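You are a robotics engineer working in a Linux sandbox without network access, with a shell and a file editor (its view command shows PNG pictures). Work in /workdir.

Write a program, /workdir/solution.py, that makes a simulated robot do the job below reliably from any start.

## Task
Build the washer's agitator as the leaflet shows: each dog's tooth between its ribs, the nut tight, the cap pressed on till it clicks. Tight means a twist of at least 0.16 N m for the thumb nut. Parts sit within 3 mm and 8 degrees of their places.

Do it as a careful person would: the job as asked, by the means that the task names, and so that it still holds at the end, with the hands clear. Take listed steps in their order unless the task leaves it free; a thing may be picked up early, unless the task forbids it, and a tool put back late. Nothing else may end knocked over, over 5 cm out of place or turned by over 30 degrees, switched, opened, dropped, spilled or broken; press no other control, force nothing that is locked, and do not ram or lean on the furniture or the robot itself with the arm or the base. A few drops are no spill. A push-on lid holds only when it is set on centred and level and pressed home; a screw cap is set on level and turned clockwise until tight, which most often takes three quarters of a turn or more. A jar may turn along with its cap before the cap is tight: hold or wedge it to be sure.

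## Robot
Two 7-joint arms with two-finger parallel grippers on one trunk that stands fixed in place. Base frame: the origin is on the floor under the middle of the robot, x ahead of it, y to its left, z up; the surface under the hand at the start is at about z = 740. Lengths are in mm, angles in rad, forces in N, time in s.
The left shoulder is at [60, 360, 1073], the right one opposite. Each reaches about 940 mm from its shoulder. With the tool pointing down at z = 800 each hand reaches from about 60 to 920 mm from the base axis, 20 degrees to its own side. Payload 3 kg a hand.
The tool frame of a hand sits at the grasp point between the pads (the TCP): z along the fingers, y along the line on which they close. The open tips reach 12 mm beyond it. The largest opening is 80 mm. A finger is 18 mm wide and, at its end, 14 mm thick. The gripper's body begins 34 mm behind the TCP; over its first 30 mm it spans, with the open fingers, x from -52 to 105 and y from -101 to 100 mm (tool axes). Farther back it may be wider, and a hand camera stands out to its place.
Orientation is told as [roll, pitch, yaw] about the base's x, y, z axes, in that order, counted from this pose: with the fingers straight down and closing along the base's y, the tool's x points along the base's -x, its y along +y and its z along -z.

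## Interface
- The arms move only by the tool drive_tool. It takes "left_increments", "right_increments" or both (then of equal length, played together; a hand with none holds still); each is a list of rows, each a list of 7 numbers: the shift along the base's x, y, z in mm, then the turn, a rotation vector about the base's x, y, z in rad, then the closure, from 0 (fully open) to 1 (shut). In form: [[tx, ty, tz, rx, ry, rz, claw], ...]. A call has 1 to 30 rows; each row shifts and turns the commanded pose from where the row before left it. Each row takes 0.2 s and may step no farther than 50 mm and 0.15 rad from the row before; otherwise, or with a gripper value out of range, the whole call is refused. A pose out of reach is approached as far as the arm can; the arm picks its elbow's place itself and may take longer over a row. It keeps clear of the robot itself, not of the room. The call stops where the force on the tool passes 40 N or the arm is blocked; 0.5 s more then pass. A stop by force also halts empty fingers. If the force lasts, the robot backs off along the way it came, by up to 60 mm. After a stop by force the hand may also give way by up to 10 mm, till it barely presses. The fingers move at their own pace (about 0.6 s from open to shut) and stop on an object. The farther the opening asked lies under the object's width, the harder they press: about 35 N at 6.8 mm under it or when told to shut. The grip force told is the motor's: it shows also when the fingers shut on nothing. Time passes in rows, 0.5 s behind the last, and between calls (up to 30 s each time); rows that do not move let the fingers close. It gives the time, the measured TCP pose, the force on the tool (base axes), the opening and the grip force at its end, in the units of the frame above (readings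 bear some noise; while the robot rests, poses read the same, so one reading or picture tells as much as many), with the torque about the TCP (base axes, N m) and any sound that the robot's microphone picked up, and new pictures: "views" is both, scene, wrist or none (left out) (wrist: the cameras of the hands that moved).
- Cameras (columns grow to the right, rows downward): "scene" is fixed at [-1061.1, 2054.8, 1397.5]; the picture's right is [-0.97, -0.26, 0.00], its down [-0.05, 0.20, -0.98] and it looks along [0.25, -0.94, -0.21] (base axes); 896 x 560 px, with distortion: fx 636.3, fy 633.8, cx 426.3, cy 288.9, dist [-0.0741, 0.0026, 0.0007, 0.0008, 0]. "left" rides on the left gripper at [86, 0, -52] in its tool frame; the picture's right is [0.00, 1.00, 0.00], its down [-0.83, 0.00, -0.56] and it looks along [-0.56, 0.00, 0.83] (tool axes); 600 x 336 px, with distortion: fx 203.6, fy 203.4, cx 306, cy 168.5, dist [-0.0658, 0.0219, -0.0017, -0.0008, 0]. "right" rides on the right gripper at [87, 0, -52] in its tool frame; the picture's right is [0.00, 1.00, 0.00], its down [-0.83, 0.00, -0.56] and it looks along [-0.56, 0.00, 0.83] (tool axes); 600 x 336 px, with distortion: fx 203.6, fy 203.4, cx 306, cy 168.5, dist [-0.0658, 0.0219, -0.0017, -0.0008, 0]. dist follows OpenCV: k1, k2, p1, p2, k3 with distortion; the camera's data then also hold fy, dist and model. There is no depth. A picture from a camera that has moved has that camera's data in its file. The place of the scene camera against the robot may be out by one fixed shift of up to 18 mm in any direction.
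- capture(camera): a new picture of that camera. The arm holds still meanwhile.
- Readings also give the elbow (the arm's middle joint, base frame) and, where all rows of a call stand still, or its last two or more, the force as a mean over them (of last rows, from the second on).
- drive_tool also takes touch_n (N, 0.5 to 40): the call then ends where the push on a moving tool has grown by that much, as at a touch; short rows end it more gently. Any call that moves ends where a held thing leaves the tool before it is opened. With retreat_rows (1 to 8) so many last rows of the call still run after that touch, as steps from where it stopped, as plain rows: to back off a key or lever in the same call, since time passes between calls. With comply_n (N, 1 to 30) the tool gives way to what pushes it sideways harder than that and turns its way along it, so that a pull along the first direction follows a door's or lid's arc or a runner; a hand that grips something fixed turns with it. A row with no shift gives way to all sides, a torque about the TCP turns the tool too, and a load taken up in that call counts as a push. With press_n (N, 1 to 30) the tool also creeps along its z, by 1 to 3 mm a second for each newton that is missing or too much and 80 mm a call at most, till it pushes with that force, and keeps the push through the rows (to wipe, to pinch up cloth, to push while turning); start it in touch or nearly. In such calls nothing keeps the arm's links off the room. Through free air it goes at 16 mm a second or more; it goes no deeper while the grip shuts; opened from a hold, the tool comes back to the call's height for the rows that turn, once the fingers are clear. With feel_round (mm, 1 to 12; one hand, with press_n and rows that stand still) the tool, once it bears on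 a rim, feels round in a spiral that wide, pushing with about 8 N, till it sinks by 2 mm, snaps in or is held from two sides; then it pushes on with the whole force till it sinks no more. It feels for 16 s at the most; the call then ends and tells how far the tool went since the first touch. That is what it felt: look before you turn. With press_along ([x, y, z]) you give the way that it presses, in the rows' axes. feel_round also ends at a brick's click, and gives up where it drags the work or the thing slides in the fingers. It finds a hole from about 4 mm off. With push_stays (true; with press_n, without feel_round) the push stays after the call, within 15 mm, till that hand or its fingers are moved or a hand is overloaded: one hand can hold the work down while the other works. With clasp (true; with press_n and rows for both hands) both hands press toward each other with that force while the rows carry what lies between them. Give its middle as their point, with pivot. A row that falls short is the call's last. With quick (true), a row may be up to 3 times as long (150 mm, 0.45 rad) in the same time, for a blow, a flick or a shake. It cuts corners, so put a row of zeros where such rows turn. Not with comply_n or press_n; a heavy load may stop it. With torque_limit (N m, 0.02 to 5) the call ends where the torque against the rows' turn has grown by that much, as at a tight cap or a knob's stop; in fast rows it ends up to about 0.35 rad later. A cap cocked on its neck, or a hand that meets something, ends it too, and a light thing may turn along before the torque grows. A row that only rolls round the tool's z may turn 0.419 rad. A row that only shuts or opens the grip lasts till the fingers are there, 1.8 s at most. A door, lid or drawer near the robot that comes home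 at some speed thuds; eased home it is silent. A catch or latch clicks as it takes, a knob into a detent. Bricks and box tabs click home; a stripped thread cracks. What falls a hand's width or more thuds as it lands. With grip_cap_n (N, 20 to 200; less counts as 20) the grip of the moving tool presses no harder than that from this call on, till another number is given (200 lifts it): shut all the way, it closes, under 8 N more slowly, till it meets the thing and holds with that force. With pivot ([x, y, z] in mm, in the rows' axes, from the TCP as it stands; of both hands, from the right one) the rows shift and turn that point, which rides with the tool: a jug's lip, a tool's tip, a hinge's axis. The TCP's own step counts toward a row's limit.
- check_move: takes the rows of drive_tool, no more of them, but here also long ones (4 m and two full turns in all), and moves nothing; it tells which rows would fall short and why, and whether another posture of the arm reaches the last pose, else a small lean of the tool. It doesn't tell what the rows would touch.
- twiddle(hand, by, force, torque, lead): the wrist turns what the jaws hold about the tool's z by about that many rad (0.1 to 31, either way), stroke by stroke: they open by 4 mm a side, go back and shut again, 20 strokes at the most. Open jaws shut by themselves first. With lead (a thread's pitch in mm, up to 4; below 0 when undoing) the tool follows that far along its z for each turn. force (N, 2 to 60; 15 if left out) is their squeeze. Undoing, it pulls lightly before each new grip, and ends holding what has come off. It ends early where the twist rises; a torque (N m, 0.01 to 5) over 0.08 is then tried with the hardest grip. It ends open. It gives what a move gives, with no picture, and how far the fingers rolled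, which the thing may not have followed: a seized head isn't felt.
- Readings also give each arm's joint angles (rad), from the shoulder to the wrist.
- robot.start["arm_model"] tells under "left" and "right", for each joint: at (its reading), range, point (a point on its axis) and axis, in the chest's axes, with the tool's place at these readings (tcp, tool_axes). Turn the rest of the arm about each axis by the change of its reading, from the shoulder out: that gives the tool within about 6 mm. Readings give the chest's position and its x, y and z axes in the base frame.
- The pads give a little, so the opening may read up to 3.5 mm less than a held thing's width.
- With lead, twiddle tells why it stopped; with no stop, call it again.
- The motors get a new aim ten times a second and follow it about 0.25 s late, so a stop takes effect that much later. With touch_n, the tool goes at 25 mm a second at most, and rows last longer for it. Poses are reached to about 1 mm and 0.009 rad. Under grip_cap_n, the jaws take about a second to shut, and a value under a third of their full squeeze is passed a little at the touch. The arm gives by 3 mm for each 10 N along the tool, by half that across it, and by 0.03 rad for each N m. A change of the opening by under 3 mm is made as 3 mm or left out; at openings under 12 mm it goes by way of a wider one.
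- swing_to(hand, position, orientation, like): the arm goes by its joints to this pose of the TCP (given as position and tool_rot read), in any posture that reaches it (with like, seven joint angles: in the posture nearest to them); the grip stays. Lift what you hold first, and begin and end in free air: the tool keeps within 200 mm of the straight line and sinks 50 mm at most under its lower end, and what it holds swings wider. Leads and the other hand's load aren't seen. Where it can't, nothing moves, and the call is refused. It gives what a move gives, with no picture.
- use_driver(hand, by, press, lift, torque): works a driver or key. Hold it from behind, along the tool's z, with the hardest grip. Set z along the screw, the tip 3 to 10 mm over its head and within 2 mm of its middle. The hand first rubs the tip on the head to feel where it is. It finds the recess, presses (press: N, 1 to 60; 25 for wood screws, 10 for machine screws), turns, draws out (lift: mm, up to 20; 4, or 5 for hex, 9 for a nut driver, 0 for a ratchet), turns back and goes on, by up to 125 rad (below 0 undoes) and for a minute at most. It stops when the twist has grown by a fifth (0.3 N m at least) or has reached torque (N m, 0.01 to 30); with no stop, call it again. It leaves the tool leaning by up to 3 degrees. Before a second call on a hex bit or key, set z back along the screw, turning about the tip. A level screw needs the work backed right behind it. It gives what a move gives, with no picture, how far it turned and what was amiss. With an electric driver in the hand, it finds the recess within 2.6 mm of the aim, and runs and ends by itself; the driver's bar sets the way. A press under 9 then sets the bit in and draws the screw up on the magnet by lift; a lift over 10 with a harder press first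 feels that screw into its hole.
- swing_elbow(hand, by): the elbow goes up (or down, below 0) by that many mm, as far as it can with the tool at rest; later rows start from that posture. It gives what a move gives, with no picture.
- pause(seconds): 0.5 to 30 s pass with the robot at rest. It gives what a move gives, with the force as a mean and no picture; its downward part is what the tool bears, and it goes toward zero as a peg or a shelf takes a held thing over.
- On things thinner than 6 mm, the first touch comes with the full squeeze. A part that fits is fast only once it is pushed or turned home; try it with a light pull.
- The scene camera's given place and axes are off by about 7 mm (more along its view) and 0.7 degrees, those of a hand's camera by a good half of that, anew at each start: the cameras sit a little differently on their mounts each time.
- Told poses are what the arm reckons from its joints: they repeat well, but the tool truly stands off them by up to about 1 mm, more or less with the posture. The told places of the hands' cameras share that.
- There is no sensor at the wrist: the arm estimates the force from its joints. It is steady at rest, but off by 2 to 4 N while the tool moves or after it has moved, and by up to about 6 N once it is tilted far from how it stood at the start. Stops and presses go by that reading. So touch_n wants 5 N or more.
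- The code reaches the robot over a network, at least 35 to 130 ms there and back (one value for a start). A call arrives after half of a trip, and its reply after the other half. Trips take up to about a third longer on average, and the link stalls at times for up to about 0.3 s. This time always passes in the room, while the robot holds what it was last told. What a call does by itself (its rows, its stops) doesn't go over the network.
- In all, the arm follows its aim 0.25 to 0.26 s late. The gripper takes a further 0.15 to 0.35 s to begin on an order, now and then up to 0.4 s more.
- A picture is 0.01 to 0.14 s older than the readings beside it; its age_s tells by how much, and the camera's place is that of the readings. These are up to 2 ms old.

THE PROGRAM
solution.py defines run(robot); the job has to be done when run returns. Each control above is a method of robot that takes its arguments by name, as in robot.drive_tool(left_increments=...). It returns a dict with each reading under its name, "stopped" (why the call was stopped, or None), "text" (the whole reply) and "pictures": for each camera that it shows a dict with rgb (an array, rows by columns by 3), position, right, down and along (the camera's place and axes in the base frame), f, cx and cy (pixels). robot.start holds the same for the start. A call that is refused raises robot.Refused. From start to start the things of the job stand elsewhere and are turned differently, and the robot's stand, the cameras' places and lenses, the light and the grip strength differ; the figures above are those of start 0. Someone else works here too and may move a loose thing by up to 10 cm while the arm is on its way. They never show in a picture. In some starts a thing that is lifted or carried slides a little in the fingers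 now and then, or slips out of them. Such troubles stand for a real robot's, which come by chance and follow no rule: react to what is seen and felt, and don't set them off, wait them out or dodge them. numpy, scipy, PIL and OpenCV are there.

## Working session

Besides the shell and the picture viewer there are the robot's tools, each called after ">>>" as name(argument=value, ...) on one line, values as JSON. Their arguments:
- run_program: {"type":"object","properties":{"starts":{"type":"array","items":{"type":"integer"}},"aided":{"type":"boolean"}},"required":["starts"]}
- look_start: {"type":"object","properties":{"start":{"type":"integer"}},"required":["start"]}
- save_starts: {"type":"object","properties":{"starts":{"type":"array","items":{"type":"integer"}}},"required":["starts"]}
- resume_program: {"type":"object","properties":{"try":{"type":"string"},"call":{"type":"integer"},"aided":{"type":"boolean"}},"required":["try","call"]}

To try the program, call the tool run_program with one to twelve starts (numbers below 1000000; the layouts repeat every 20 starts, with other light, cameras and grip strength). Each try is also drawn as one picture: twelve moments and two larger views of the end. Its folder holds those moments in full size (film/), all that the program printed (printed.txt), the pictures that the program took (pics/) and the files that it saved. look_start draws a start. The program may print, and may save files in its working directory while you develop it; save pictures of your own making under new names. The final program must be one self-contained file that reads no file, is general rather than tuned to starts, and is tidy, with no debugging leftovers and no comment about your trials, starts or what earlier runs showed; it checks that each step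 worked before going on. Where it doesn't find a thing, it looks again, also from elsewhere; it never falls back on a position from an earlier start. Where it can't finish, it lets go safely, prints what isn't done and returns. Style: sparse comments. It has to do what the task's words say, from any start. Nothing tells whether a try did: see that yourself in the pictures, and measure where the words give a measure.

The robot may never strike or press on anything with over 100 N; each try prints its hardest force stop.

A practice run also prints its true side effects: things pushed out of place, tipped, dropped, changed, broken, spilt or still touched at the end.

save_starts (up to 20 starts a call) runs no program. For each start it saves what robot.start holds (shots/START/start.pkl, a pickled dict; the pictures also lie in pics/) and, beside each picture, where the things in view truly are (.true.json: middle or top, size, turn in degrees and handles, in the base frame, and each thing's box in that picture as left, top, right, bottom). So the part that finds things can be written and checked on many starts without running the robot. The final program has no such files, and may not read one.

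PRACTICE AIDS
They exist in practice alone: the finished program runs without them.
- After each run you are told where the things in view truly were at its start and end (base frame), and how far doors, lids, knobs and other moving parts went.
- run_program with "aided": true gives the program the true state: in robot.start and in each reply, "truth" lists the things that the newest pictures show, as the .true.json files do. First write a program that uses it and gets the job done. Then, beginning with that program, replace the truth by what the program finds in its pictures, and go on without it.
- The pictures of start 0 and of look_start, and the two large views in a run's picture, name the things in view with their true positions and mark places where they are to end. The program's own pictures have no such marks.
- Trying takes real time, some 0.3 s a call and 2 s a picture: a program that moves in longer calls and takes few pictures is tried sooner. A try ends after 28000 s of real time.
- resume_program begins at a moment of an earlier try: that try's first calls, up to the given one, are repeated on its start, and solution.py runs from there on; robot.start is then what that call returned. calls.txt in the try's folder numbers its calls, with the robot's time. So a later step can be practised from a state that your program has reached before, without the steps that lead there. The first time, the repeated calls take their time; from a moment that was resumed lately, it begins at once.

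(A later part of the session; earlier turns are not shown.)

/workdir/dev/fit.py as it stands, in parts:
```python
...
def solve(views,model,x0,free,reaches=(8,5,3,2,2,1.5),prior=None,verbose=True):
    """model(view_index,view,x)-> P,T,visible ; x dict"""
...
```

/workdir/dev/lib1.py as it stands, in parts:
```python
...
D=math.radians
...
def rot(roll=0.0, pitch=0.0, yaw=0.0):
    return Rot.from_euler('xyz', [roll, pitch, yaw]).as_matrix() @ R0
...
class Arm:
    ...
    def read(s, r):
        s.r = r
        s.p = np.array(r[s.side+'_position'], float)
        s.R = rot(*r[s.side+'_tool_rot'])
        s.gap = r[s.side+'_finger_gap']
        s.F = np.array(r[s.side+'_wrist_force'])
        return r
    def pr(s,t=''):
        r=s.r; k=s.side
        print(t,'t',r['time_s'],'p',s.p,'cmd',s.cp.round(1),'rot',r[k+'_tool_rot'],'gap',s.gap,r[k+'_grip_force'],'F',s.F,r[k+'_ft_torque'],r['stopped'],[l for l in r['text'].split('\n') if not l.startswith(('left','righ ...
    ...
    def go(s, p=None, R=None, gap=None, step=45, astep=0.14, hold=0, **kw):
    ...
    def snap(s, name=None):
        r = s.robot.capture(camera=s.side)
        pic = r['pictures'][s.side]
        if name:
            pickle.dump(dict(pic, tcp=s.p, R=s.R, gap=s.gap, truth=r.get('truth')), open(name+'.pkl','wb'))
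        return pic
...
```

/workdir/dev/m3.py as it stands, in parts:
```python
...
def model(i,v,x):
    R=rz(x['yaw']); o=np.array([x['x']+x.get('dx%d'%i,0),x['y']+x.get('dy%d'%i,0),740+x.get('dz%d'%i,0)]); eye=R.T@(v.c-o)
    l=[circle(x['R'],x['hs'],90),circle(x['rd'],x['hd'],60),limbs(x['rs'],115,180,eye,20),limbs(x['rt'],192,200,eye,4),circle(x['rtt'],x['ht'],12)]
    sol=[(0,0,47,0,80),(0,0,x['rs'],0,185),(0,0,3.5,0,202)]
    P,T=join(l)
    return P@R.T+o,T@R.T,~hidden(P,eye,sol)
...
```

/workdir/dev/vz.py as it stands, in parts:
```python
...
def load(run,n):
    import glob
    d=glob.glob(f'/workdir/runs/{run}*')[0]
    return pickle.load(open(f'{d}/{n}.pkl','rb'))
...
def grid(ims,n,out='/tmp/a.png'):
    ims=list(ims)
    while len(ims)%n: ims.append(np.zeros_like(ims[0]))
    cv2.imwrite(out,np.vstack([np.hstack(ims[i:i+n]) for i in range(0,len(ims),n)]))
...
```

```bash
cd /workdir/runs/008_start0; head -12 printed.txt | cut -c1-500; cd ../../dev;  python3 -c "
from vz import *
grid([cv2.rotate(load('008',n)['rgb'][...,::-1],cv2.ROTATE_180) for n in ['ring_pre','ring_held','ring_hover','ring_mid','ring_low','ring_rel','ring_after','cam_pre','cam_hover']],3)
"
```

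```text
pre t 10.9 p [581.5 255.  793.9] cmd [581.1 253.9 794. ] rot [-0.002, 0.77, 2.44] gap 66.0 0.1 F [ 0.  -1.   1.4] [0.02, -0.26, 0.06] None []
down t 12.9 p [582.2 254.9 760.1] cmd [581.1 253.9 760. ] rot [-0.002, 0.77, 2.44] gap 66.0 0.0 F [ 0.2 -1.4  1.5] [0.07, -0.2, 0.11] None []
shut t 14.6 p [582.2 255.  760.1] cmd [581.1 253.9 760. ] rot [-0.002, 0.77, 2.442] gap 46.7 35.0 F [ 0.2 -1.3  1.5] [0.07, -0.2, 0.11] None []
lift t 15.7 p [582.1 255.2 800.6] cmd [581.1 253.9 800. ] rot [-0.002, 0.77, 2.442] gap 46.7 35.1 F [ 1.3 -1.4 -0.5] [0.08, -0.01, -0.13] None []
hover t 19.5 p [446.2  22.2 974.9] cmd [446.3  21.3 974. ] rot [0.0, 0.77, 2.441] gap 46.7 35.1 F [1.3 0.3 0.4] [-0.08, -0.05, -0.12] None []
down t 23.5 p [445.9  22.6 890.3] cmd [446.3  21.3 890. ] rot [0.0, 0.77, 2.441] gap 46.7 35.2 F [ 0.8 -1.1  2. ] [0.13, -0.17, -0.03] None []
down t 25.8 p [446.   21.8 849.9] cmd [446.3  21.3 849. ] rot [0.0, 0.77, 2.441] gap 46.7 34.7 F [ 0.5 -2.6  2.8] [0.02, 0.09, 0.09] None []
open t 27.4 p [446.9  22.2 849.9] cmd [446.3  21.3 849. ] rot [0.0, 0.77, 2.441] gap 59.8 0.0 F [ 0.2 -0.4  1.7] [-0.03, -0.08, 0.1] None []
pre t 33.1 p [529.7 219.4 818.1] cmd [589.4 360.1 804. ] rot [-0.003, 0.774, 1.852] gap 47.8 0.1 F [ 0.5 -0.3  1.5] [0.06, -0.09, -0.02] None []
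down t 35.2 p [529.2 219.7 781.7] cmd [589.4 360.1 766.6] rot [-0.003, 0.774, 1.852] gap 47.8 0.0 F [-0.4 -0.1  1. ] [-0.06, 0.02, 0.07] None []
shut t 36.8 p [529.1 219.8 781.7] cmd [589.4 360.1 766.6] rot [-0.003, 0.774, 1.852] gap 0.0 26.7 F [-0.3 -0.2  1.1] [-0.05, 0.02, 0.07] None []
lift t 37.9 p [528.9 219.5 821.4] cmd [589.4 360.1 806.6] rot [-0.003, 0.774, 1.852] gap 0.0 27.1 F [ 1.  -1.1 -1.6] [-0.04, -0.07, -0.04] None []
```

View /tmp/a.png

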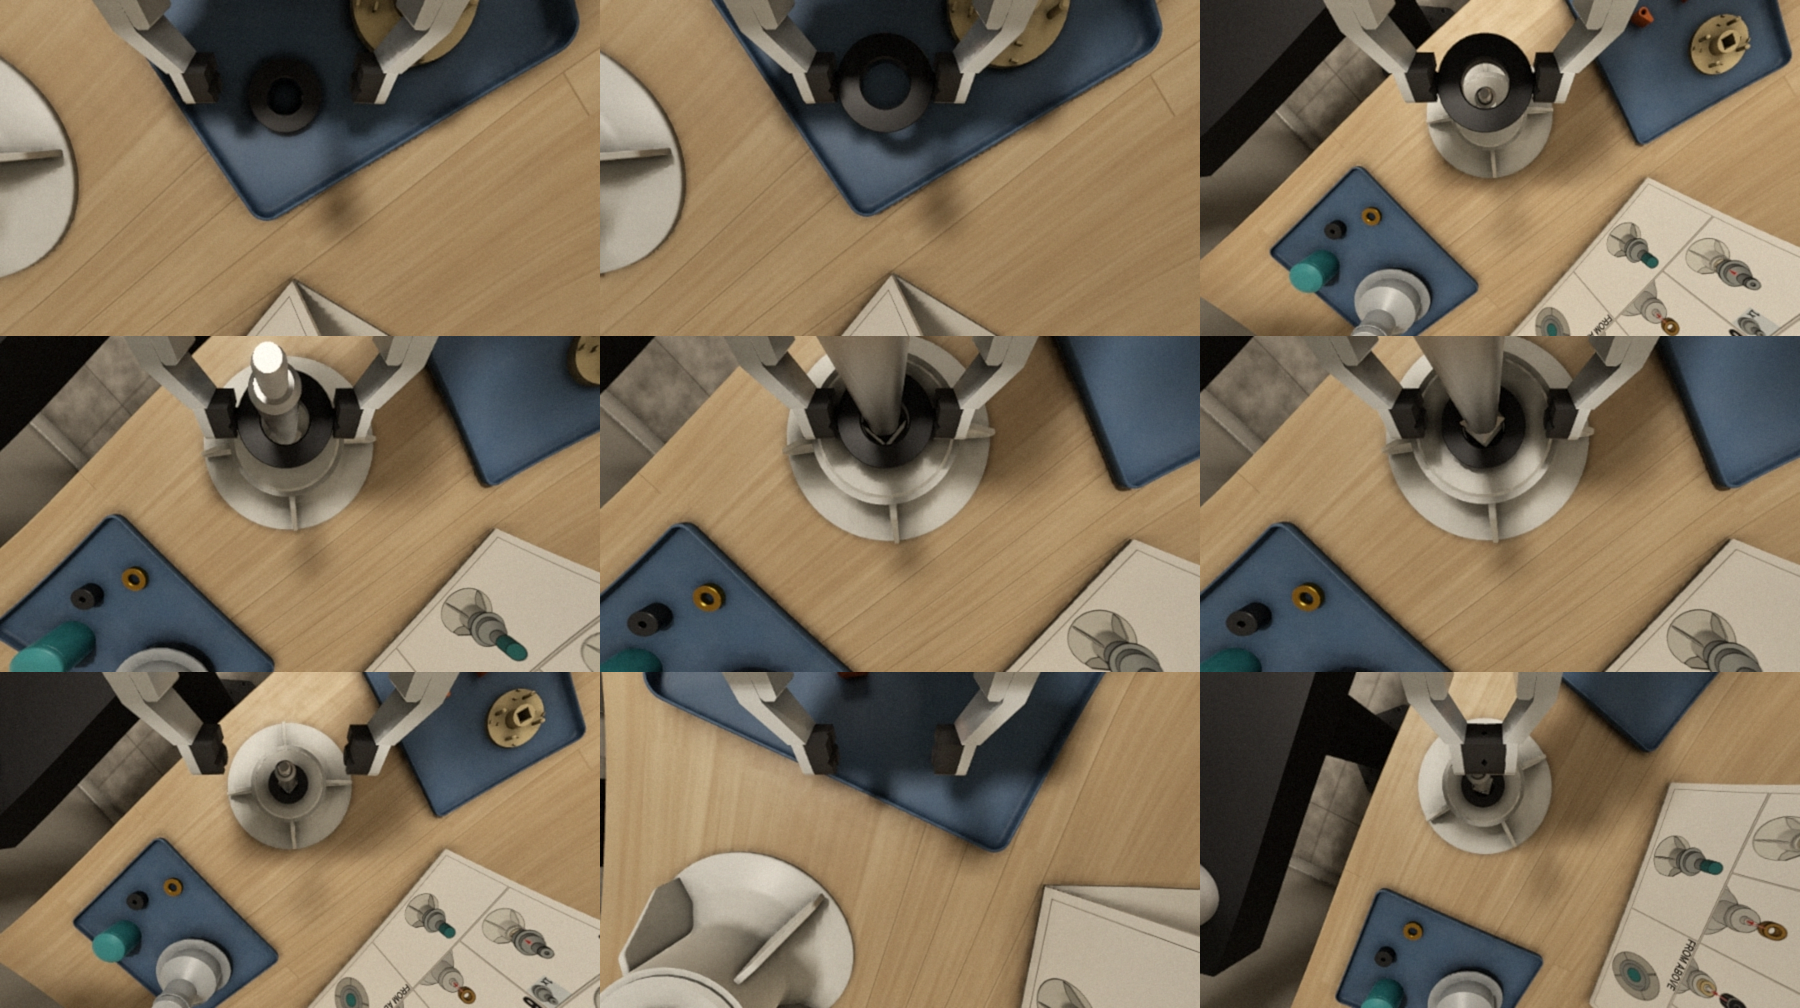

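```bash
cd /workdir/dev; cat > kin.py <<'E'
import numpy as np, cv2, pickle, math
from lib1 import rot, D
def rv(v): return cv2.Rodrigues(np.array(v,float))[0]
def logm(R): return cv2.Rodrigues(R)[0].ravel()
class Chain:
    def __init__(s,m,chest):
        s.at=np.array(m['at']); s.lo,s.hi=np.array(m['range']).T
        s.pt=np.array(m['point'])+chest; s.ax=np.array(m['axis']); s.ax/=np.linalg.norm(s.ax,axis=1,keepdims=True)
        s.tcp=np.array(m['tcp'])+chest; s.R=np.array(m['tool_axes']).T
    def fk(s,q):
        R=np.eye(3); t=np.zeros(3); P=[];A=[]
        for i in range(7):
            p=R@s.pt[i]+t; a=R@s.ax[i]; P.append(p); A.append(a)
            Q=rv(a*(q[i]-s.at[i])); R=Q@R; t=Q@(t-p)+p
        return R@s.tcp+t,R@s.R,np.array(P),np.array(A)
    def ik(s,q,p,R,W=np.ones(7),it=12):
        for _ in range(it):
            a,B,P,A=s.fk(q); e=np.r_[(p-a)/300,logm(R@B.T)]
            if np.abs(e).max()<2e-4: break
            J=np.r_[np.cross(A,a-P).T/300,A.T]; w=W.copy()
            for k in range(3):
                Jw=J*w; d=w*(Jw.T@np.linalg.solve(Jw@Jw.T+1e-4*np.eye(6),e))
                bad=((q+d>s.hi)|(q+d<s.lo))&(w>0)
                if not bad.any(): break
                w[bad]=0
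            q=np.clip(q+d*min(1,0.3/np.abs(d).max()),s.lo,s.hi)
        return q,np.abs(e).max()
    def line(s,q,p,R,**k):
        a,B,_,_=s.fk(q); w=logm(R@B.T); n=int(max(np.linalg.norm(p-a)/45,np.linalg.norm(w)/0.14))+1
        for i in range(1,n+1): q,e=s.ik(q,a+(p-a)*i/n,rv(w*i/n)@B,**k)
        return q,e
if __name__=='__main__':
    import re,ast
    st=pickle.load(open('../shots/0/start.pkl','rb')); ch=Chain(st['arm_model']['left'],np.array(st['chest position']))
    rows=[]
    for l in open('../runs/007_start0/printed.txt'):
        m=re.findall(r'\[[^\]]*\]',l)
        if len(m)==5 and not l.startswith('{'): rows.append((l.split()[0],np.array(m[0][1:-1].split(),float),rot(*ast.literal_eval(m[1])),np.array(ast.literal_eval(m[2]))))
    np.set_printoptions(precision=2,suppress=True)
    rows=rows[:2]+rows[17:]
    for a,b in zip(rows,rows[1:]):
        q,e=ch.line(a[3],b[1],b[2]); print(b[0],'fkerr',np.linalg.norm(ch.fk(b[3])[0]-b[1]).round(1),'true d',b[3]-a[3],'err',q-b[3])
E
python3 kin.py
```

```text
moved fkerr 0.5 true d [ 0.19 -0.1   0.28  0.21  0.11 -0.12  0.4 ] err [-0.  0.  0. -0. -0.  0.  0.]
40 fkerr 0.6 true d [-0.    0.27  0.08 -0.17  0.21 -0.    0.67] err [-0.01  0.    0.01  0.    0.    0.   -0.  ]
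70 fkerr 0.8 true d [-0.01 -0.07  0.02  0.09  0.08 -0.15  0.46] err [-0.  0.  0.  0.  0. -0. -0.]
80 fkerr 0.3 true d [-0.01 -0.02  0.01  0.03  0.01 -0.05  0.16] err [-0.  0.  0. -0. -0.  0. -0.]
90 fkerr 0.6 true d [-0.01 -0.02  0.02  0.03  0.02 -0.06  0.16] err [-0.  0. -0. -0. -0.  0. -0.]
100 fkerr 0.5 true d [-0.14 -0.03  0.15  0.02  0.01 -0.03  0.17] err [-0.17 -0.03  0.17 -0.01  0.06  0.02 -0.04]
110 fkerr 0.7 true d [-0.51 -0.17  0.51 -0.    0.25  0.05  0.01] err [-0.03 -0.02  0.03 -0.    0.03  0.01 -0.02]
120 fkerr 0.7 true d [-0.21 -0.28  0.17 -0.02  0.29  0.16 -0.  ] err [ 0.    0.01 -0.    0.   -0.01 -0.01  0.  ]
60 fkerr 0.5 true d [-0.02  0.35 -0.02 -0.12 -0.34  0.11 -0.85] err [-0.02 -0.01  0.01 -0.    0.01  0.01 -0.01]
0 fkerr 0.7 true d [-0.05  0.42  0.14 -0.15 -0.59  0.15 -0.59] err [ 0.02 -0.01 -0.02 -0.    0.01  0.   -0.01]
-60 fkerr 0.5 true d [ 0.08  0.17  0.05 -0.05 -0.41  0.11 -0.73] err [-0.01  0.02  0.01 -0.   -0.01  0.01  0.01]
-120 fkerr 0.6 true d [-0.21  0.17  0.28  0.13 -0.39 -0.08 -0.75] err [-0.   -0.01  0.    0.    0.01 -0.   -0.  ]
-180 fkerr 0.9 true d [-0.12  0.3   0.1   0.14 -0.34 -0.1  -0.85] err [-0. -0. -0.  0.  0.  0. -0.]
-220 fkerr 0.6 true d [-0.02  0.21 -0.02  0.03 -0.08 -0.02 -0.7 ] err [ 0.    0.01  0.   -0.   -0.    0.   -0.  ]
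-240 fkerr 0.9 true d [ 0.01  0.11 -0.01 -0.01  0.02  0.02 -0.38] err [-0.  0.  0. -0. -0.  0.  0.]
-250 fkerr 0.7 true d [ 0.01  0.04 -0.01 -0.01  0.01  0.02 -0.19] err [-0.  0. -0.  0. -0.  0. -0.]
-260 fkerr 0.6 true d [ 0.01  0.04  0.   -0.02  0.02  0.03 -0.18] err [ 0.  0. -0. -0. -0.  0.  0.]
-270 fkerr 0.5 true d [ 0.02  0.04 -0.01 -0.03  0.02  0.05 -0.2 ] err [ 0.  0.  0. -0. -0.  0.  0.]
-280 fkerr 0.5 true d [ 0.02  0.06  0.   -0.02  0.01  0.05 -0.18] err [-0.   -0.01 -0.   -0.    0.01 -0.01 -0.  ]
-220 fkerr 0.9 true d [-0.07 -0.29  0.02  0.09 -0.07 -0.18  1.13] err [ 0.    0.01 -0.   -0.   -0.01  0.01  0.  ]
-180 fkerr 0.6 true d [ 0.02 -0.2   0.02 -0.03  0.08  0.03  0.69] err [-0.01 -0.01  0.    0.    0.01 -0.01 -0.  ]
-180 fkerr 0.4 true d [-0.15 -0.2   0.15  0.19 -0.58 -0.12  0.5 ] err [-0.01 -0.01  0.01  0.    0.   -0.01  0.  ]
-220 fkerr 0.3 true d [-0.1   0.2  -0.21  0.02 -0.33 -0.54 -0.55] err [ 0.  0. -0.  0. -0.  0. -0.]
-240 fkerr 0.3 true d [ 0.03 -0.11 -0.19 -0.05  0.26 -0.42 -0.54] err [-0.    0.01  0.    0.    0.    0.01 -0.  ]
-260 fkerr 0.4 true d [ 0.01  0.46 -0.    0.05  0.56  0.31 -1.  ] err [ 0.   -0.01 -0.    0.    0.01 -0.01 -0.01]
-270 fkerr 0.6 true d [ 0.02  0.19  0.02 -0.05  0.11  0.21 -0.27] err [-0.   -0.03 -0.    0.    0.03 -0.02 -0.02]
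-200 fkerr 0.6 true d [-0.03 -0.55  0.3   0.08 -0.84  0.24  2.11] err [-0.03 -0.05  0.02 -0.    0.01 -0.05  0.02]
-150 fkerr 0.9 true d [ 0.36 -0.41 -0.07 -0.25  0.64  0.47  0.51] err [-0. -0.  0.  0.  0. -0.  0.]
-120 fkerr 0.5 true d [ 0.62 -0.03 -0.58 -0.26  0.31  0.29  0.25] err [ 0.03 -0.03 -0.04  0.    0.02 -0.02 -0.01]
elbow fkerr 0.2 true d [-0.13  0.36  0.26 -0.03 -0.23  0.29  0.12] err [ 0.13 -0.36 -0.26  0.03  0.23 -0.29 -0.13]
up fkerr 1.1 true d [-0.04 -0.02  0.07 -0.02  0.02  0.04 -0.04] err [-0.   -0.01 -0.01  0.    0.01 -0.01 -0.  ]
down fkerr 0.4 true d [ 0.04  0.02 -0.07  0.02 -0.02 -0.04  0.04] err [ 0.    0.01  0.   -0.   -0.    0.01  0.  ]
```

```bash
cd /workdir/dev; cat > p_kin.py <<'E'
import math

import cv2
import numpy as np
from scipy.spatial.transform import Rotation

UP = np.array([0.0, 0.0, 1.0])
DOWNWARD = np.diag([-1.0, 1.0, -1.0])
rad = math.radians


def turn(v):
    """Rotation matrices of rotation vectors."""
    return Rotation.from_rotvec(v).as_matrix()


def turn_of(R):
    return Rotation.from_matrix(R).as_rotvec()


def spin(a):
    c, s = math.cos(a), math.sin(a)
    return np.array([[c, -s, 0], [s, c, 0], [0, 0, 1.0]])


def heading(a):
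    return np.array([math.cos(a), math.sin(a), 0.0])


def lean(azimuth, tilt):
    """Tool axes of a hand that leans towards the azimuth, its camera on the upper side."""
    return spin(azimuth) @ turn([0, tilt, 0]) @ DOWNWARD


def wrap(a, period=2 * math.pi):
    return (a + period / 2) % period - period / 2


class Chain:
    """An arm's kinematics, on batches of joint angles."""

    def __init__(self, model, chest):
        self.at = np.array(model["at"])
        self.low, self.high = np.array(model["range"]).T
        self.points = np.array(model["point"]) + chest
        self.axes = np.array(model["axis"])
        self.axes /= np.linalg.norm(self.axes, axis=1, keepdims=True)
        self.tcp = np.array(model["tcp"]) + chest
        self.tool = Rotation.from_matrix(np.array(model["tool_axes"]).T).as_matrix()
        self.side = np.sign(self.points[0, 1])

    def forward(self, q):
        R, t = np.tile(np.eye(3), (len(q), 1, 1)), np.zeros((len(q), 3))
        points, axes = [], []
        for i in range(7):
            p, a = R @ self.points[i] + t, R @ self.axes[i]
            Q = turn(a * (q[:, i:i + 1] - self.at[i]))
            R, t = Q @ R, (Q @ (t - p)[..., None])[..., 0] + p
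            points.append(p)
            axes.append(a)
        return R @ self.tcp + t, R @ self.tool, np.stack(points, 1), np.stack(axes, 1)

    def inverse(self, q, p, R, rounds, weights=1.0):
        """Least joint motion towards a pose, as the arm does it; also gives what is left over."""
        for _ in range(rounds):
            at, axes_now, points, axes = self.forward(q)
            miss = np.c_[(p - at) / 300, turn_of(R @ axes_now.transpose(0, 2, 1))]
            J = np.concatenate([np.cross(axes, at[:, None] - points) / 300, axes], 2) * np.reshape(weights, (-1, 1))
            step = (J @ np.linalg.solve(J.transpose(0, 2, 1) @ J + 1e-4 * np.eye(6), miss[..., None]))[..., 0]
            q = np.clip(q + step / np.maximum(1, abs(step).max(1, keepdims=True) / 0.4), self.low, self.high)
        return q, abs(miss).max(1)

    def ease(self, q):
        """How far postures are from joint limits, singular stretches and the trunk (rad, or alike)."""
        elbow = self.forward(q)[2][:, 3]
        return np.min([np.minimum(q - self.low, self.high - q).min(1), q[:, 5] - 0.1, q[:, 3] - 0.45,
                       (elbow[:, 2] - 1080) / 250, (self.side * elbow[:, 1] - 130) / 200], axis=0)

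    def postures(self, p, R):
        bearing = -self.side * math.atan2(p[1] - self.points[0, 1], p[0] - self.points[0, 0])
        seeds = np.array([[bearing - 0.7 * q3, 0.3, q3, 2.0, 0.0, 1.1, q7]
                          for q3 in np.arange(-1.5, 1.6, 0.375) for q7 in (-2.9, -0.8, 1.3)])
        q, _ = self.inverse(seeds, p, R, 20, np.array([1, 1, 0.05, 1, 1, 1, 1]))
        q, miss = self.inverse(q, p, R, 5)
        return q[miss < 2e-3]

    def follow(self, q, poses):
        """Ends and least ease of postures that are driven through the poses."""
        least = self.ease(q)
        for p, R in poses:
            q, miss = self.inverse(q, p, R, 3)
            least = np.minimum(least, np.where(miss < 0.01, self.ease(q), -1))
        return q, least


def path(stations, reach=70.0, angle=0.25):
    """Poses along straight legs through stations of (point, azimuth, tilt)."""
    poses = []
    for (p0, a0, t0), (p1, a1, t1) in zip(stations, stations[1:]):
        n = int(max(np.linalg.norm(p1 - p0) / reach, math.hypot(a1 - a0, t1 - t0) / angle)) + 1
        for s in np.arange(1, n + 1) / n:
            poses.append((p0 + s * (p1 - p0), lean(a0 + s * (a1 - a0), t0 + s * (t1 - t0))))
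    return poses
E
cat > t_kin.py <<'E'
from p_kin import *
import pickle,time,json
np.set_printoptions(precision=2,suppress=True,linewidth=200)
def things(s):
    th={}
    for c in ['left','right','scene']:
        for t in json.load(open(f'../shots/{s}/pics/000_{c}.true.json'))['things']: th[(t['name'],tuple(t['centre']))]=t
    return list(th.values())
if __name__=='__main__':
  for s in (0,3,4,11,15,16):
    st=pickle.load(open(f'../shots/{s}/start.pkl','rb')); ch=Chain(st['arm_model']['left'],np.array(st['chest position']))
    T={t['name']:t for t in things(s)}
    t0=time.time()
    for nm,z,tilt in (('agitator base',850,44),('agitator base',980,44),('thrust ring',760,44),('ratchet cam',766,44),('agitator base',855,20),('ratchet dog',765,20)):
        out=[]
        for az in range(-270,90,30):
            p=np.r_[T[nm]['centre'][:2],z]+(heading(rad(az))*30 if tilt==20 else 0)
            q=ch.postures(p,lean(rad(az),rad(tilt))); out.append(ch.ease(q).max() if len(q) else -1)
        print(s,nm[-5:],z,tilt,np.array(out))
    print(time.time()-t0)
E
python3 t_kin.py
```

```text
0  base 850 44 [0.53 0.33 0.45 0.62 0.75 0.75 0.6  0.63 0.64 0.73 0.86 0.69]
0  base 980 44 [0.57 0.19 0.08 0.55 0.72 0.92 0.79 0.77 0.79 0.95 1.   0.76]
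0  ring 760 44 [0.78 0.68 0.33 0.27 0.75 0.81 0.71 0.61 0.52 0.5  0.59 0.71]
0 t cam 766 44 [0.8  0.76 0.57 0.18 0.59 0.79 0.8  0.68 0.58 0.53 0.58 0.69]
0  base 855 20 [0.41 0.2  0.3  0.61 0.74 0.88 0.81 0.78 0.85 0.87 0.7  0.54]
0 t dog 765 20 [0.56 0.45 0.27 0.43 0.46 0.54 0.66 0.75 0.81 0.74 0.66 0.56]
0.38615989685058594
3  base 850 44 [ 0.59  0.31  0.44  0.7   0.76  0.59  0.39  0.15 -1.    0.24  0.54  0.73]
3  base 980 44 [ 0.67  0.38  0.53  0.82  0.94  0.75  0.51  0.11 -1.    0.35  0.73  0.92]
3  ring 760 44 [0.66 0.66 0.35 0.39 0.66 0.68 0.54 0.35 0.15 0.12 0.31 0.51]
3 t cam 766 44 [0.68 0.75 0.48 0.29 0.68 0.75 0.66 0.5  0.34 0.26 0.36 0.53]
3  base 855 20 [0.45 0.48 0.57 0.68 0.78 0.71 0.59 0.48 0.51 0.57 0.7  0.67]
3 t dog 765 20 [0.5  0.4  0.42 0.59 0.67 0.7  0.77 0.77 0.78 0.78 0.7  0.66]
0.3873329162597656
4  base 850 44 [ 0.48  0.2   0.51  0.69  0.61  0.41  0.2  -1.   -1.    0.04  0.47  0.7 ]
4  base 980 44 [ 0.6   0.39  0.63  0.82  0.82  0.58  0.26 -1.   -1.   -1.    0.68  0.8 ]
4  ring 760 44 [0.69 0.51 0.28 0.5  0.67 0.64 0.48 0.31 0.14 0.18 0.37 0.56]
4 t cam 766 44 [0.75 0.69 0.4  0.32 0.74 0.76 0.67 0.53 0.39 0.37 0.48 0.63]
4  base 855 20 [0.41 0.53 0.6  0.68 0.72 0.58 0.46 0.36 0.37 0.49 0.64 0.66]
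4 t dog 765 20 [0.44 0.38 0.45 0.61 0.7  0.72 0.77 0.79 0.76 0.77 0.66 0.58]
0.3899860382080078
11  base 850 44 [0.64 0.42 0.38 0.73 0.88 0.79 0.61 0.52 0.44 0.52 0.69 0.83]
11  base 980 44 [0.79 0.5  0.13 0.65 0.88 0.94 0.76 0.65 0.61 0.69 0.87 1.04]
11  ring 760 44 [0.67 0.75 0.52 0.26 0.64 0.74 0.67 0.52 0.36 0.29 0.37 0.53]
11 t cam 766 44 [0.65 0.74 0.71 0.31 0.48 0.72 0.73 0.6  0.44 0.32 0.35 0.49]
11  base 855 20 [0.53 0.48 0.42 0.6  0.8  0.87 0.78 0.7  0.72 0.75 0.83 0.7 ]
11 t dog 765 20 [0.7  0.57 0.36 0.5  0.57 0.64 0.72 0.79 0.76 0.77 0.77 0.71]
0.3852102756500244
15  base 850 44 [0.32 0.3  0.69 0.69 0.48 0.34 0.25 0.28 0.38 0.61 0.75 0.52]
15  base 980 44 [0.46 0.06 0.52 0.8  0.68 0.44 0.31 0.34 0.55 0.74 0.89 0.71]
15  ring 760 44 [0.63 0.45 0.17 0.49 0.76 0.67 0.62 0.52 0.48 0.52 0.63 0.75]
15 t cam 766 44 [0.75 0.63 0.25 0.26 0.63 0.75 0.8  0.7  0.66 0.66 0.73 0.82]
15  base 855 20 [0.46 0.45 0.57 0.8  0.65 0.55 0.51 0.53 0.55 0.64 0.61 0.41]
15 t dog 765 20 [0.34 0.27 0.45 0.48 0.54 0.66 0.76 0.81 0.78 0.67 0.62 0.49]
0.3881707191467285
16  base 850 44 [0.47 0.35 0.38 0.46 0.59 0.81 0.74 0.69 0.81 0.89 0.76 0.58]
16  base 980 44 [0.38 0.34 0.34 0.37 0.56 0.82 0.9  0.92 0.96 0.99 0.79 0.56]
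16  ring 760 44 [0.75 0.62 0.32 0.16 0.59 0.69 0.83 0.74 0.69 0.68 0.73 0.82]
16 t cam 766 44 [0.79 0.63 0.55 0.07 0.45 0.6  0.76 0.83 0.75 0.72 0.74 0.81]
16  base 855 20 [0.4  0.17 0.17 0.4  0.56 0.7  0.82 0.89 0.88 0.78 0.63 0.52]
16 t dog 765 20 [0.4  0.33 0.27 0.27 0.32 0.36 0.47 0.58 0.64 0.63 0.58 0.49]
0.3894641399383545
```

```bash
cd /workdir/dev; cat > lib2.py <<'E'
def plan(A, options):
    best=None
    for k,st in enumerate(options):
        q=A.ch.postures(st[0][0],lean(*st[0][1:]))
        if not len(q): continue
        e=A.ch.follow(q,path(st))[1]; i=e.argmax()
        if best is None or e[i]>best[0]: best=(e[i],k,q[i])
    print('plan',best)
    st=options[best[1]]
    t=A.r['time_s']
    r=A.robot.swing_to(hand=A.side,position=[float(v) for v in st[0][0]],orientation=[0,float(st[0][2]),float(wrap(st[0][1]))],like=[float(v) for v in best[2]])
    A.read(r); A.cp,A.cR=st[0][0],lean(*st[0][1:]); A.pr('swing'); print(r[A.side+'_joint angles'], r['time_s']-t)
    return st
def leg(A,a,b,**kw):
    n=int(abs(b[1]-a[1])/2)+1
    for i in range(1,n+1): A.go(a[0]+(b[0]-a[0])*i/n,lean(a[1]+(b[1]-a[1])*i/n,a[2]+(b[2]-a[2])*i/n),**kw)
def off(az,u,h=2.5): return heading(az)*h+UP*u
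def mk(robot):
    L, Rr = Arm(robot,'left'), Arm(robot,'right')
    for A in (L,Rr): A.ch=Chain(robot.start['arm_model'][A.side] if 'arm_model' in robot.start else AM[A.side],np.array([0,0,1073.]))
    return L,Rr
E
python3 - <<'E'
import pickle
open('/workdir/dev/am.py','w').write('AM='+repr(pickle.load(open('/workdir/shots/0/start.pkl','rb'))['arm_model'])+'\n')
E
cat > e6.py <<'E'
def run(robot):
    L,Rr=mk(robot)
    Rr.go([450,-400,1000])
    B=np.array([448.2,19.0,740]); th=D(44); az=D(-140)
    ring=np.array([583,252.3,744])
    st=plan(L,[[(ring+off(az,250),az,th),(ring+off(az,16),az,th),(ring+off(az,240),az,th),(B+off(az,234),az,th),(B+off(az,109),az,th)]])
    L.go(ring+off(az,50),gap=66,hold=1); L.snap('ring_pre'); L.pr('pre')
    L.go(ring+off(az,16),step=10,touch_n=8); L.pr('down')
    L.go(gap=0); L.pr('shut'); 
    L.go(st[2][0]); L.go(st[3][0],hold=1); L.snap('ring_hover'); L.pr('hover')
    L.go(B+off(az,109),step=10,touch_n=7); L.pr('down'); L.snap('ring_low')
    L.go(gap=60,hold=2); L.pr('open')
    L.go(B+off(az,250),step=25); L.snap('ring_after')
    cam=np.array([589,357.6,744])
    st=plan(L,[[(cam+off(a0,250),a0,th),(cam+off(a0,22),a0,th),(cam+off(a0,240),a0,th),(B+off(a1,240),a1,th),(B+off(a1,109),a1,th)] for a0 in (D(-98.5),D(81.5)) for a1 in (D(-80),D(-170),D(10),D(100))])
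    a0,a1=st[0][1],st[-1][1]
    L.go(cam+off(a0,60),gap=48,hold=1); L.snap('cam_pre'); L.pr('pre')
    L.go(cam+off(a0,22.6),step=10,touch_n=8); L.pr('down')
    L.go(gap=0); L.pr('shut'); 
    L.go(st[2][0]); leg(L,st[2],st[3],hold=1); L.snap('cam_hover'); L.pr('hover')
    L.go(B+off(a1,140),step=10,touch_n=7); L.pr('down'); L.snap('cam_mid')
    L.go(B+off(a1,108),step=4,touch_n=7); L.pr('down'); L.snap('cam_low')
    L.go(gap=38,hold=2); L.pr('open'); L.snap('cam_rel')
    L.go(B+off(a1,250),step=25); L.snap('cam_after')
E
cat lib1.py p_kin.py am.py lib2.py e6.py > ../solution.py
```

```text
(no output)
```

>>> run_program(starts=[0], aided=true)

```text
start 0: the program ran to its end; ended at 46 s after 30 calls; force stops 0; side effects: none; picture: runs/009_start0/film.png
truly, at the start (base frame, mm): agitator base middle [448.0, 19.0, 841.0], turned 100.0 degrees; thrust ring middle [583.0, 252.0, 748.0], turned -98.0 degrees; ratchet cam middle [589.0, 357.0, 753.0], turned -98.0 degrees; ratchet dog middle [424.0, 367.0, 753.0], turned -88.0 degrees; ratchet dog middle [413.0, 291.0, 753.0], turned -113.0 degrees; ratchet dog middle [493.0, 355.0, 753.0], turned -106.0 degrees; ratchet dog middle [482.0, 284.0, 753.0], turned -78.0 degrees; spiral auger middle [581.0, -317.0, 796.0], turned -89.0 degrees; agitator cap middle [452.0, -387.0, 767.0], turned -89.0 degrees; blue auger tray middle [521.0, -318.0, 746.0], turned -89.0 degrees; blue ratchet tray middle [508.0, 323.0, 746.0], turned -98.0 degrees; agitator leaflet middle [843.0, -16.0, 873.0], turned -75.0 degrees
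truly, at the end (base frame, mm): agitator base middle [448.0, 19.0, 841.0], turned 100.0 degrees; ratchet cam middle [448.0, 19.0, 837.0], turned 10.0 degrees; ratchet dog middle [424.0, 367.0, 753.0], turned -88.0 degrees; ratchet dog middle [413.0, 291.0, 753.0], turned -113.0 degrees; ratchet dog middle [493.0, 355.0, 753.0], turned -106.0 degrees; ratchet dog middle [482.0, 284.0, 753.0], turned -78.0 degrees; spiral auger middle [581.0, -317.0, 796.0], turned -89.0 degrees; bronze bearing middle [444.0, -244.0, 748.0], turned -89.0 degrees; thumb nut middle [420.0, -312.0, 751.0], turned -89.0 degrees; agitator cap middle [452.0, -387.0, 767.0], turned -89.0 degrees; blue auger tray middle [521.0, -318.0, 746.0], turned -89.0 degrees; blue ratchet tray middle [508.0, 323.0, 746.0], turned -98.0 degrees; agitator leaflet middle [843.0, -16.0, 873.0], turned -75.0 degrees
.7 794. ] rot [0.004, 0.768, -2.44] gap 66.0 0.1 F [ 1.7 -1.9 -0.3] [0.23, -0.08, 0.34] None []
down t 7.7 p [581.3 250.9 760.4] cmd [581.1 250.7 760. ] rot [0.004, 0.768, -2.44] gap 66.0 0.0 F [ 2.  -2.   2.2] [-0.01, 0.19, 0.43] None []
shut t 9.4 p [581.3 250.9 760.2] cmd [581.1 250.7 760. ] rot [0.004, 0.768, -2.44] gap 46.0 35.1 F [ 2.  -2.   1.9] [0.0, 0.15, 0.42] None []
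hover t 12.9 p [446.   17.3 973.8] cmd [446.3  17.4 974. ] rot [0.004, 0.768, -2.44] gap 46.0 34.9 F [ 1.7 -2.1 -0.4] [0.33, -0.12, 0.25] None []
down t 18.5 p [446.2  17.3 848.5] cmd [446.3  17.4 849. ] rot [0.004, 0.768, -2.44] gap 46.0 34.4 F [ 1.9 -1.9  2.3] [0.09, 0.02, 0.25] None []
open t 20.0 p [446.2  17.3 848.6] cmd [446.3  17.4 849. ] rot [0.004, 0.768, -2.44] gap 59.8 0.0 F [ 2.  -2.1  2.3] [0.09, 0.02, 0.25] None []
plan (np.float64(0.8019162661019638), 2, array([-0.16250091,  0.11438275,  0.39637323,  2.20942766, -0.92473132,
        1.13343838, -0.93840407]))
swing t 24.5 p [589.  354.4 994.1] cmd [588.6 355.1 994. ] rot [0.0, 0.771, -1.717] gap 59.8 0.1 F [ 1.1 -2.4 -1.6] [0.58, 0.05, 0.17] None []
[-0.072, 0.113, 0.305, 2.206, -0.918, 1.131, -0.941] 2.8000000000000007
pre t 27.0 p [588.7 354.6 803.9] cmd [588.6 355.1 804. ] rot [0.0, 0.771, -1.717] gap 47.8 0.1 F [ 0.5 -2.   0.3] [0.28, -0.17, 0.22] None []
down t 29.1 p [589.  354.6 766.8] cmd [588.6 355.1 766.6] rot [0.0, 0.771, -1.717] gap 47.8 0.1 F [ 0.7 -2.5  0.6] [0.36, -0.03, 0.17] None []
shut t 30.3 p [589.  354.7 766.9] cmd [588.6 355.1 766.6] rot [-0.002, 0.771, -1.719] gap 28.8 34.7 F [ 0.5 -2.5  0.5] [0.37, -0.02, 0.16] None []
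hover t 35.5 p [450.1  19.5 980.2] cmd [450.7  19.4 980. ] rot [-0.003, 0.77, 0.169] gap 28.8 34.9 F [-0.8 -0.3 -2.7] [0.09, 0.26, 0.0] None []
down t 40.1 p [449.8  19.7 880.4] cmd [450.7  19.4 880. ] rot [-0.005, 0.77, 0.168] gap 28.8 34.6 F [ 0.  -0.9 -0.7] [0.1, 0.11, 0.27] None []
down t 42.9 p [450.1  19.4 850.9] cmd [450.1  19.4 850.9] rot [-0.003, 0.77, 0.169] gap 28.8 35.3 F [-1.6 -0.6 -0.3] [0.31, 0.17, 0.21] stopped in row 9 (left hand): the force on the tool changed by as much as was asked; the commanded pose now lies on the row's line, as far along as the tool got ["stopped in row 9 (left hand): the force on the tool changed by as much as was asked; the commanded pose now lies on the row's line, as far along as the tool got"]
open t 44.5 p [450.1  19.4 850.9] cmd [450.1  19.4 850.9] rot [-0.003, 0.77, 0.169] gap 38.6 0.1 F [-1.9 -0.6 -0.6] [0.3, 0.15, 0.22] None []
```

```bash
cd /workdir/dev; cat > e7.py <<'E'
def run(robot):
    L,Rr=mk(robot)
    B=np.array([448.0,19.0,740]); th=D(20)
    dogs=[(493.3,355.7,-106),(482,284,-78),(424,367,-88),(413,291,-113)]
    for k,(x,y,a) in enumerate(dogs):
        d=np.array([x,y,744.]); a0=D(a); pa=D(145+90*k)
        pin=B+heading(pa)*30+heading(pa+math.pi/2)*6+UP*94
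        o=lambda az,u: off(az,u,-2)
        st=plan(L,[[(d+o(a0,250),a0,th),(d+o(a0,22),a0,th),(d+o(a0,250),a0,th),(pin+o(a1,150),a1,th),(pin+o(a1,22),a1,th)] for a1 in (pa,pa-2*math.pi,pa-4*math.pi) if abs(a1-a0)<4.5])
        a1=st[-1][1]
        L.go(d+o(a0,55),gap=42,hold=1); L.snap('dog%d_pre'%k); L.pr('pre')
        L.go(d+o(a0,22.4),step=10,touch_n=8); L.pr('down')
        L.go(gap=0); L.pr('shut')
        L.go(st[2][0]); leg(L,st[2],st[3],hold=1); L.snap('dog%d_high'%k); L.pr('high')
        L.go(pin+o(a1,22.4+12+5),step=20,hold=1); L.snap('dog%d_hover'%k); L.pr('hover')
        L.go(pin+o(a1,21),step=2,touch_n=6); L.pr('down'); L.snap('dog%d_low'%k)
        L.go(gap=32,hold=2); L.pr('open')
        L.go(pin+o(a1,160),step=25); L.snap('dog%d_after'%k)
    L.go([480,19,1000],rot(),hold=1); L.snap('dogs_done')
    L.go([450,400,1050],rot())
E
cat lib1.py p_kin.py am.py lib2.py e7.py > ../solution.py
```

```text
(no output)
```

>>> resume_program(try="009_start0", call=30, aided=true)

```text
start 0: the program ran to its end; ended at 136 s after 64 calls; force stops 2, the hardest at 57 N; side effects: none; picture: runs/010_start0/film.png
truly, at the start (base frame, mm): agitator base middle [448.0, 19.0, 841.0], turned 100.0 degrees; thrust ring middle [583.0, 252.0, 748.0], turned -98.0 degrees; ratchet cam middle [589.0, 357.0, 753.0], turned -98.0 degrees; ratchet dog middle [424.0, 367.0, 753.0], turned -88.0 degrees; ratchet dog middle [413.0, 291.0, 753.0], turned -113.0 degrees; ratchet dog middle [493.0, 355.0, 753.0], turned -106.0 degrees; ratchet dog middle [482.0, 284.0, 753.0], turned -78.0 degrees; spiral auger middle [581.0, -317.0, 796.0], turned -89.0 degrees; agitator cap middle [452.0, -387.0, 767.0], turned -89.0 degrees; blue auger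 tray middle [521.0, -318.0, 746.0], turned -89.0 degrees; blue ratchet tray middle [508.0, 323.0, 746.0], turned -98.0 degrees; agitator leaflet middle [843.0, -16.0, 873.0], turned -75.0 degrees
truly, at the end (base frame, mm): agitator base middle [445.0, 23.0, 841.0], turned 99.0 degrees; ratchet cam middle [445.0, 23.0, 837.0], turned 6.0 degrees; ratchet dog middle [472.0, 9.0, 843.0], turned -38.0 degrees; ratchet dog middle [413.0, 291.0, 753.0], turned -113.0 degrees; ratchet dog middle [418.0, 37.0, 843.0], turned 137.0 degrees; ratchet dog middle [431.0, -5.0, 843.0], turned -133.0 degrees; spiral auger middle [581.0, -317.0, 796.0], turned -89.0 degrees; bronze bearing middle [444.0, -244.0, 748.0], turned -89.0 degrees; thumb nut middle [420.0, -312.0, 751.0], turned -89.0 degrees; agitator cap middle [452.0, -387.0, 767.0], turned -89.0 degrees; blue auger tray middle [521.0, -318.0, 746.0], turned -89.0 degrees; blue ratchet tray middle [508.0, 323.0, 746.0], turned -98.0 degrees; blue tape gun middle [511.0, 694.0, 769.0], turned 10.0 degrees
['stops so far: 1, the hardest at 57 N', 'stopped (left hand): the force on the tool passed its limit at 57 N (the readings are from after the stop); the commanded pose is now the measured one']
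[-0.108, 0.421, 0.942, 1.943, -0.552, 1.457, 0.251] 1.9000000000000057
pre t 113.1 p [473.4  49.4 945.3] cmd [473.4  49.4 945.3] rot [0.256, 0.426, -0.759] gap 35.2 0.1 F [ 2.7 -0.3 -0.8] [0.42, 0.25, 0.2] stopped in row 2 (left hand): the force on the tool passed its limit at 40 N (the readings are from after the stop); the commanded pose is now the measured one ['stops so far: 2, the hardest at 57 N', 'stopped in row 2 (left hand): the force on the tool passed its limit at 40 N (the readings are from after the stop); the commanded pose is now the measured one']
down t 114.2 p [474.2  51.  945. ] cmd [474.2  51.  945. ] rot [0.26, 0.433, -0.765] gap 40.5 0.1 F [7.2 4.4 2.6] [0.17, 0.21, 0.1] stopped in row 1 (left hand): the force on the tool changed by as much as was asked; the commanded pose now lies on the row's line, as far along as the tool got ['stops so far: 2, the hardest at 57 N', "stopped in row 1 (left hand): the force on the tool changed by as much as was asked; the commanded pose now lies on the row's line, as far along as the tool got"]
shut t 115.3 p [471.1  48.6 943.7] cmd [474.2  51.  945. ] rot [0.262, 0.433, -0.765] gap 0.0 25.3 F [ 0.3 -0.8 -1.9] [0.4, 0.12, 0.18] None ['stops so far: 2, the hardest at 57 N']
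high t 121.7 p [455.7  43.8 982.8] cmd [459.1  45.4 984. ] rot [0.002, 0.344, 0.963] gap 0.0 25.6 F [-0.7  1.2 -1.4] [-0.23, -0.04, -0.01] None ['stops so far: 2, the hardest at 57 N']
hover t 123.7 p [456.1  43.5 871.7] cmd [459.1  45.4 873.4] rot [0.002, 0.344, 0.962] gap 0.0 24.9 F [ 0.1  0.6 -0.2] [-0.1, 0.03, 0.15] None ['stops so far: 2, the hardest at 57 N']
down t 126.6 p [455.8  42.6 856.5] cmd [455.8  42.6 856.5] rot [0.002, 0.345, 0.962] gap 0.0 25.0 F [ 0.4 -0.2  1.9] [0.01, 0.04, 0.12] stopped in row 10 (left hand): the force on the tool changed by as much as was asked; the commanded pose now lies on the row's line, as far along as the tool got ['stops so far: 2, the hardest at 57 N', "stopped in row 10 (left hand): the force on the tool changed by as much as was asked; the commanded pose now lies on the row's line, as far along as the tool got"]
open t 128.2 p [456.4  43.7 856.4] cmd [455.8  42.6 856.5] rot [0.002, 0.344, 0.961] gap 32.0 0.0 F [-1.2  0.  -0.9] [0.03, -0.05, 0.24] None ['stops so far: 2, the hardest at 57 N']
```

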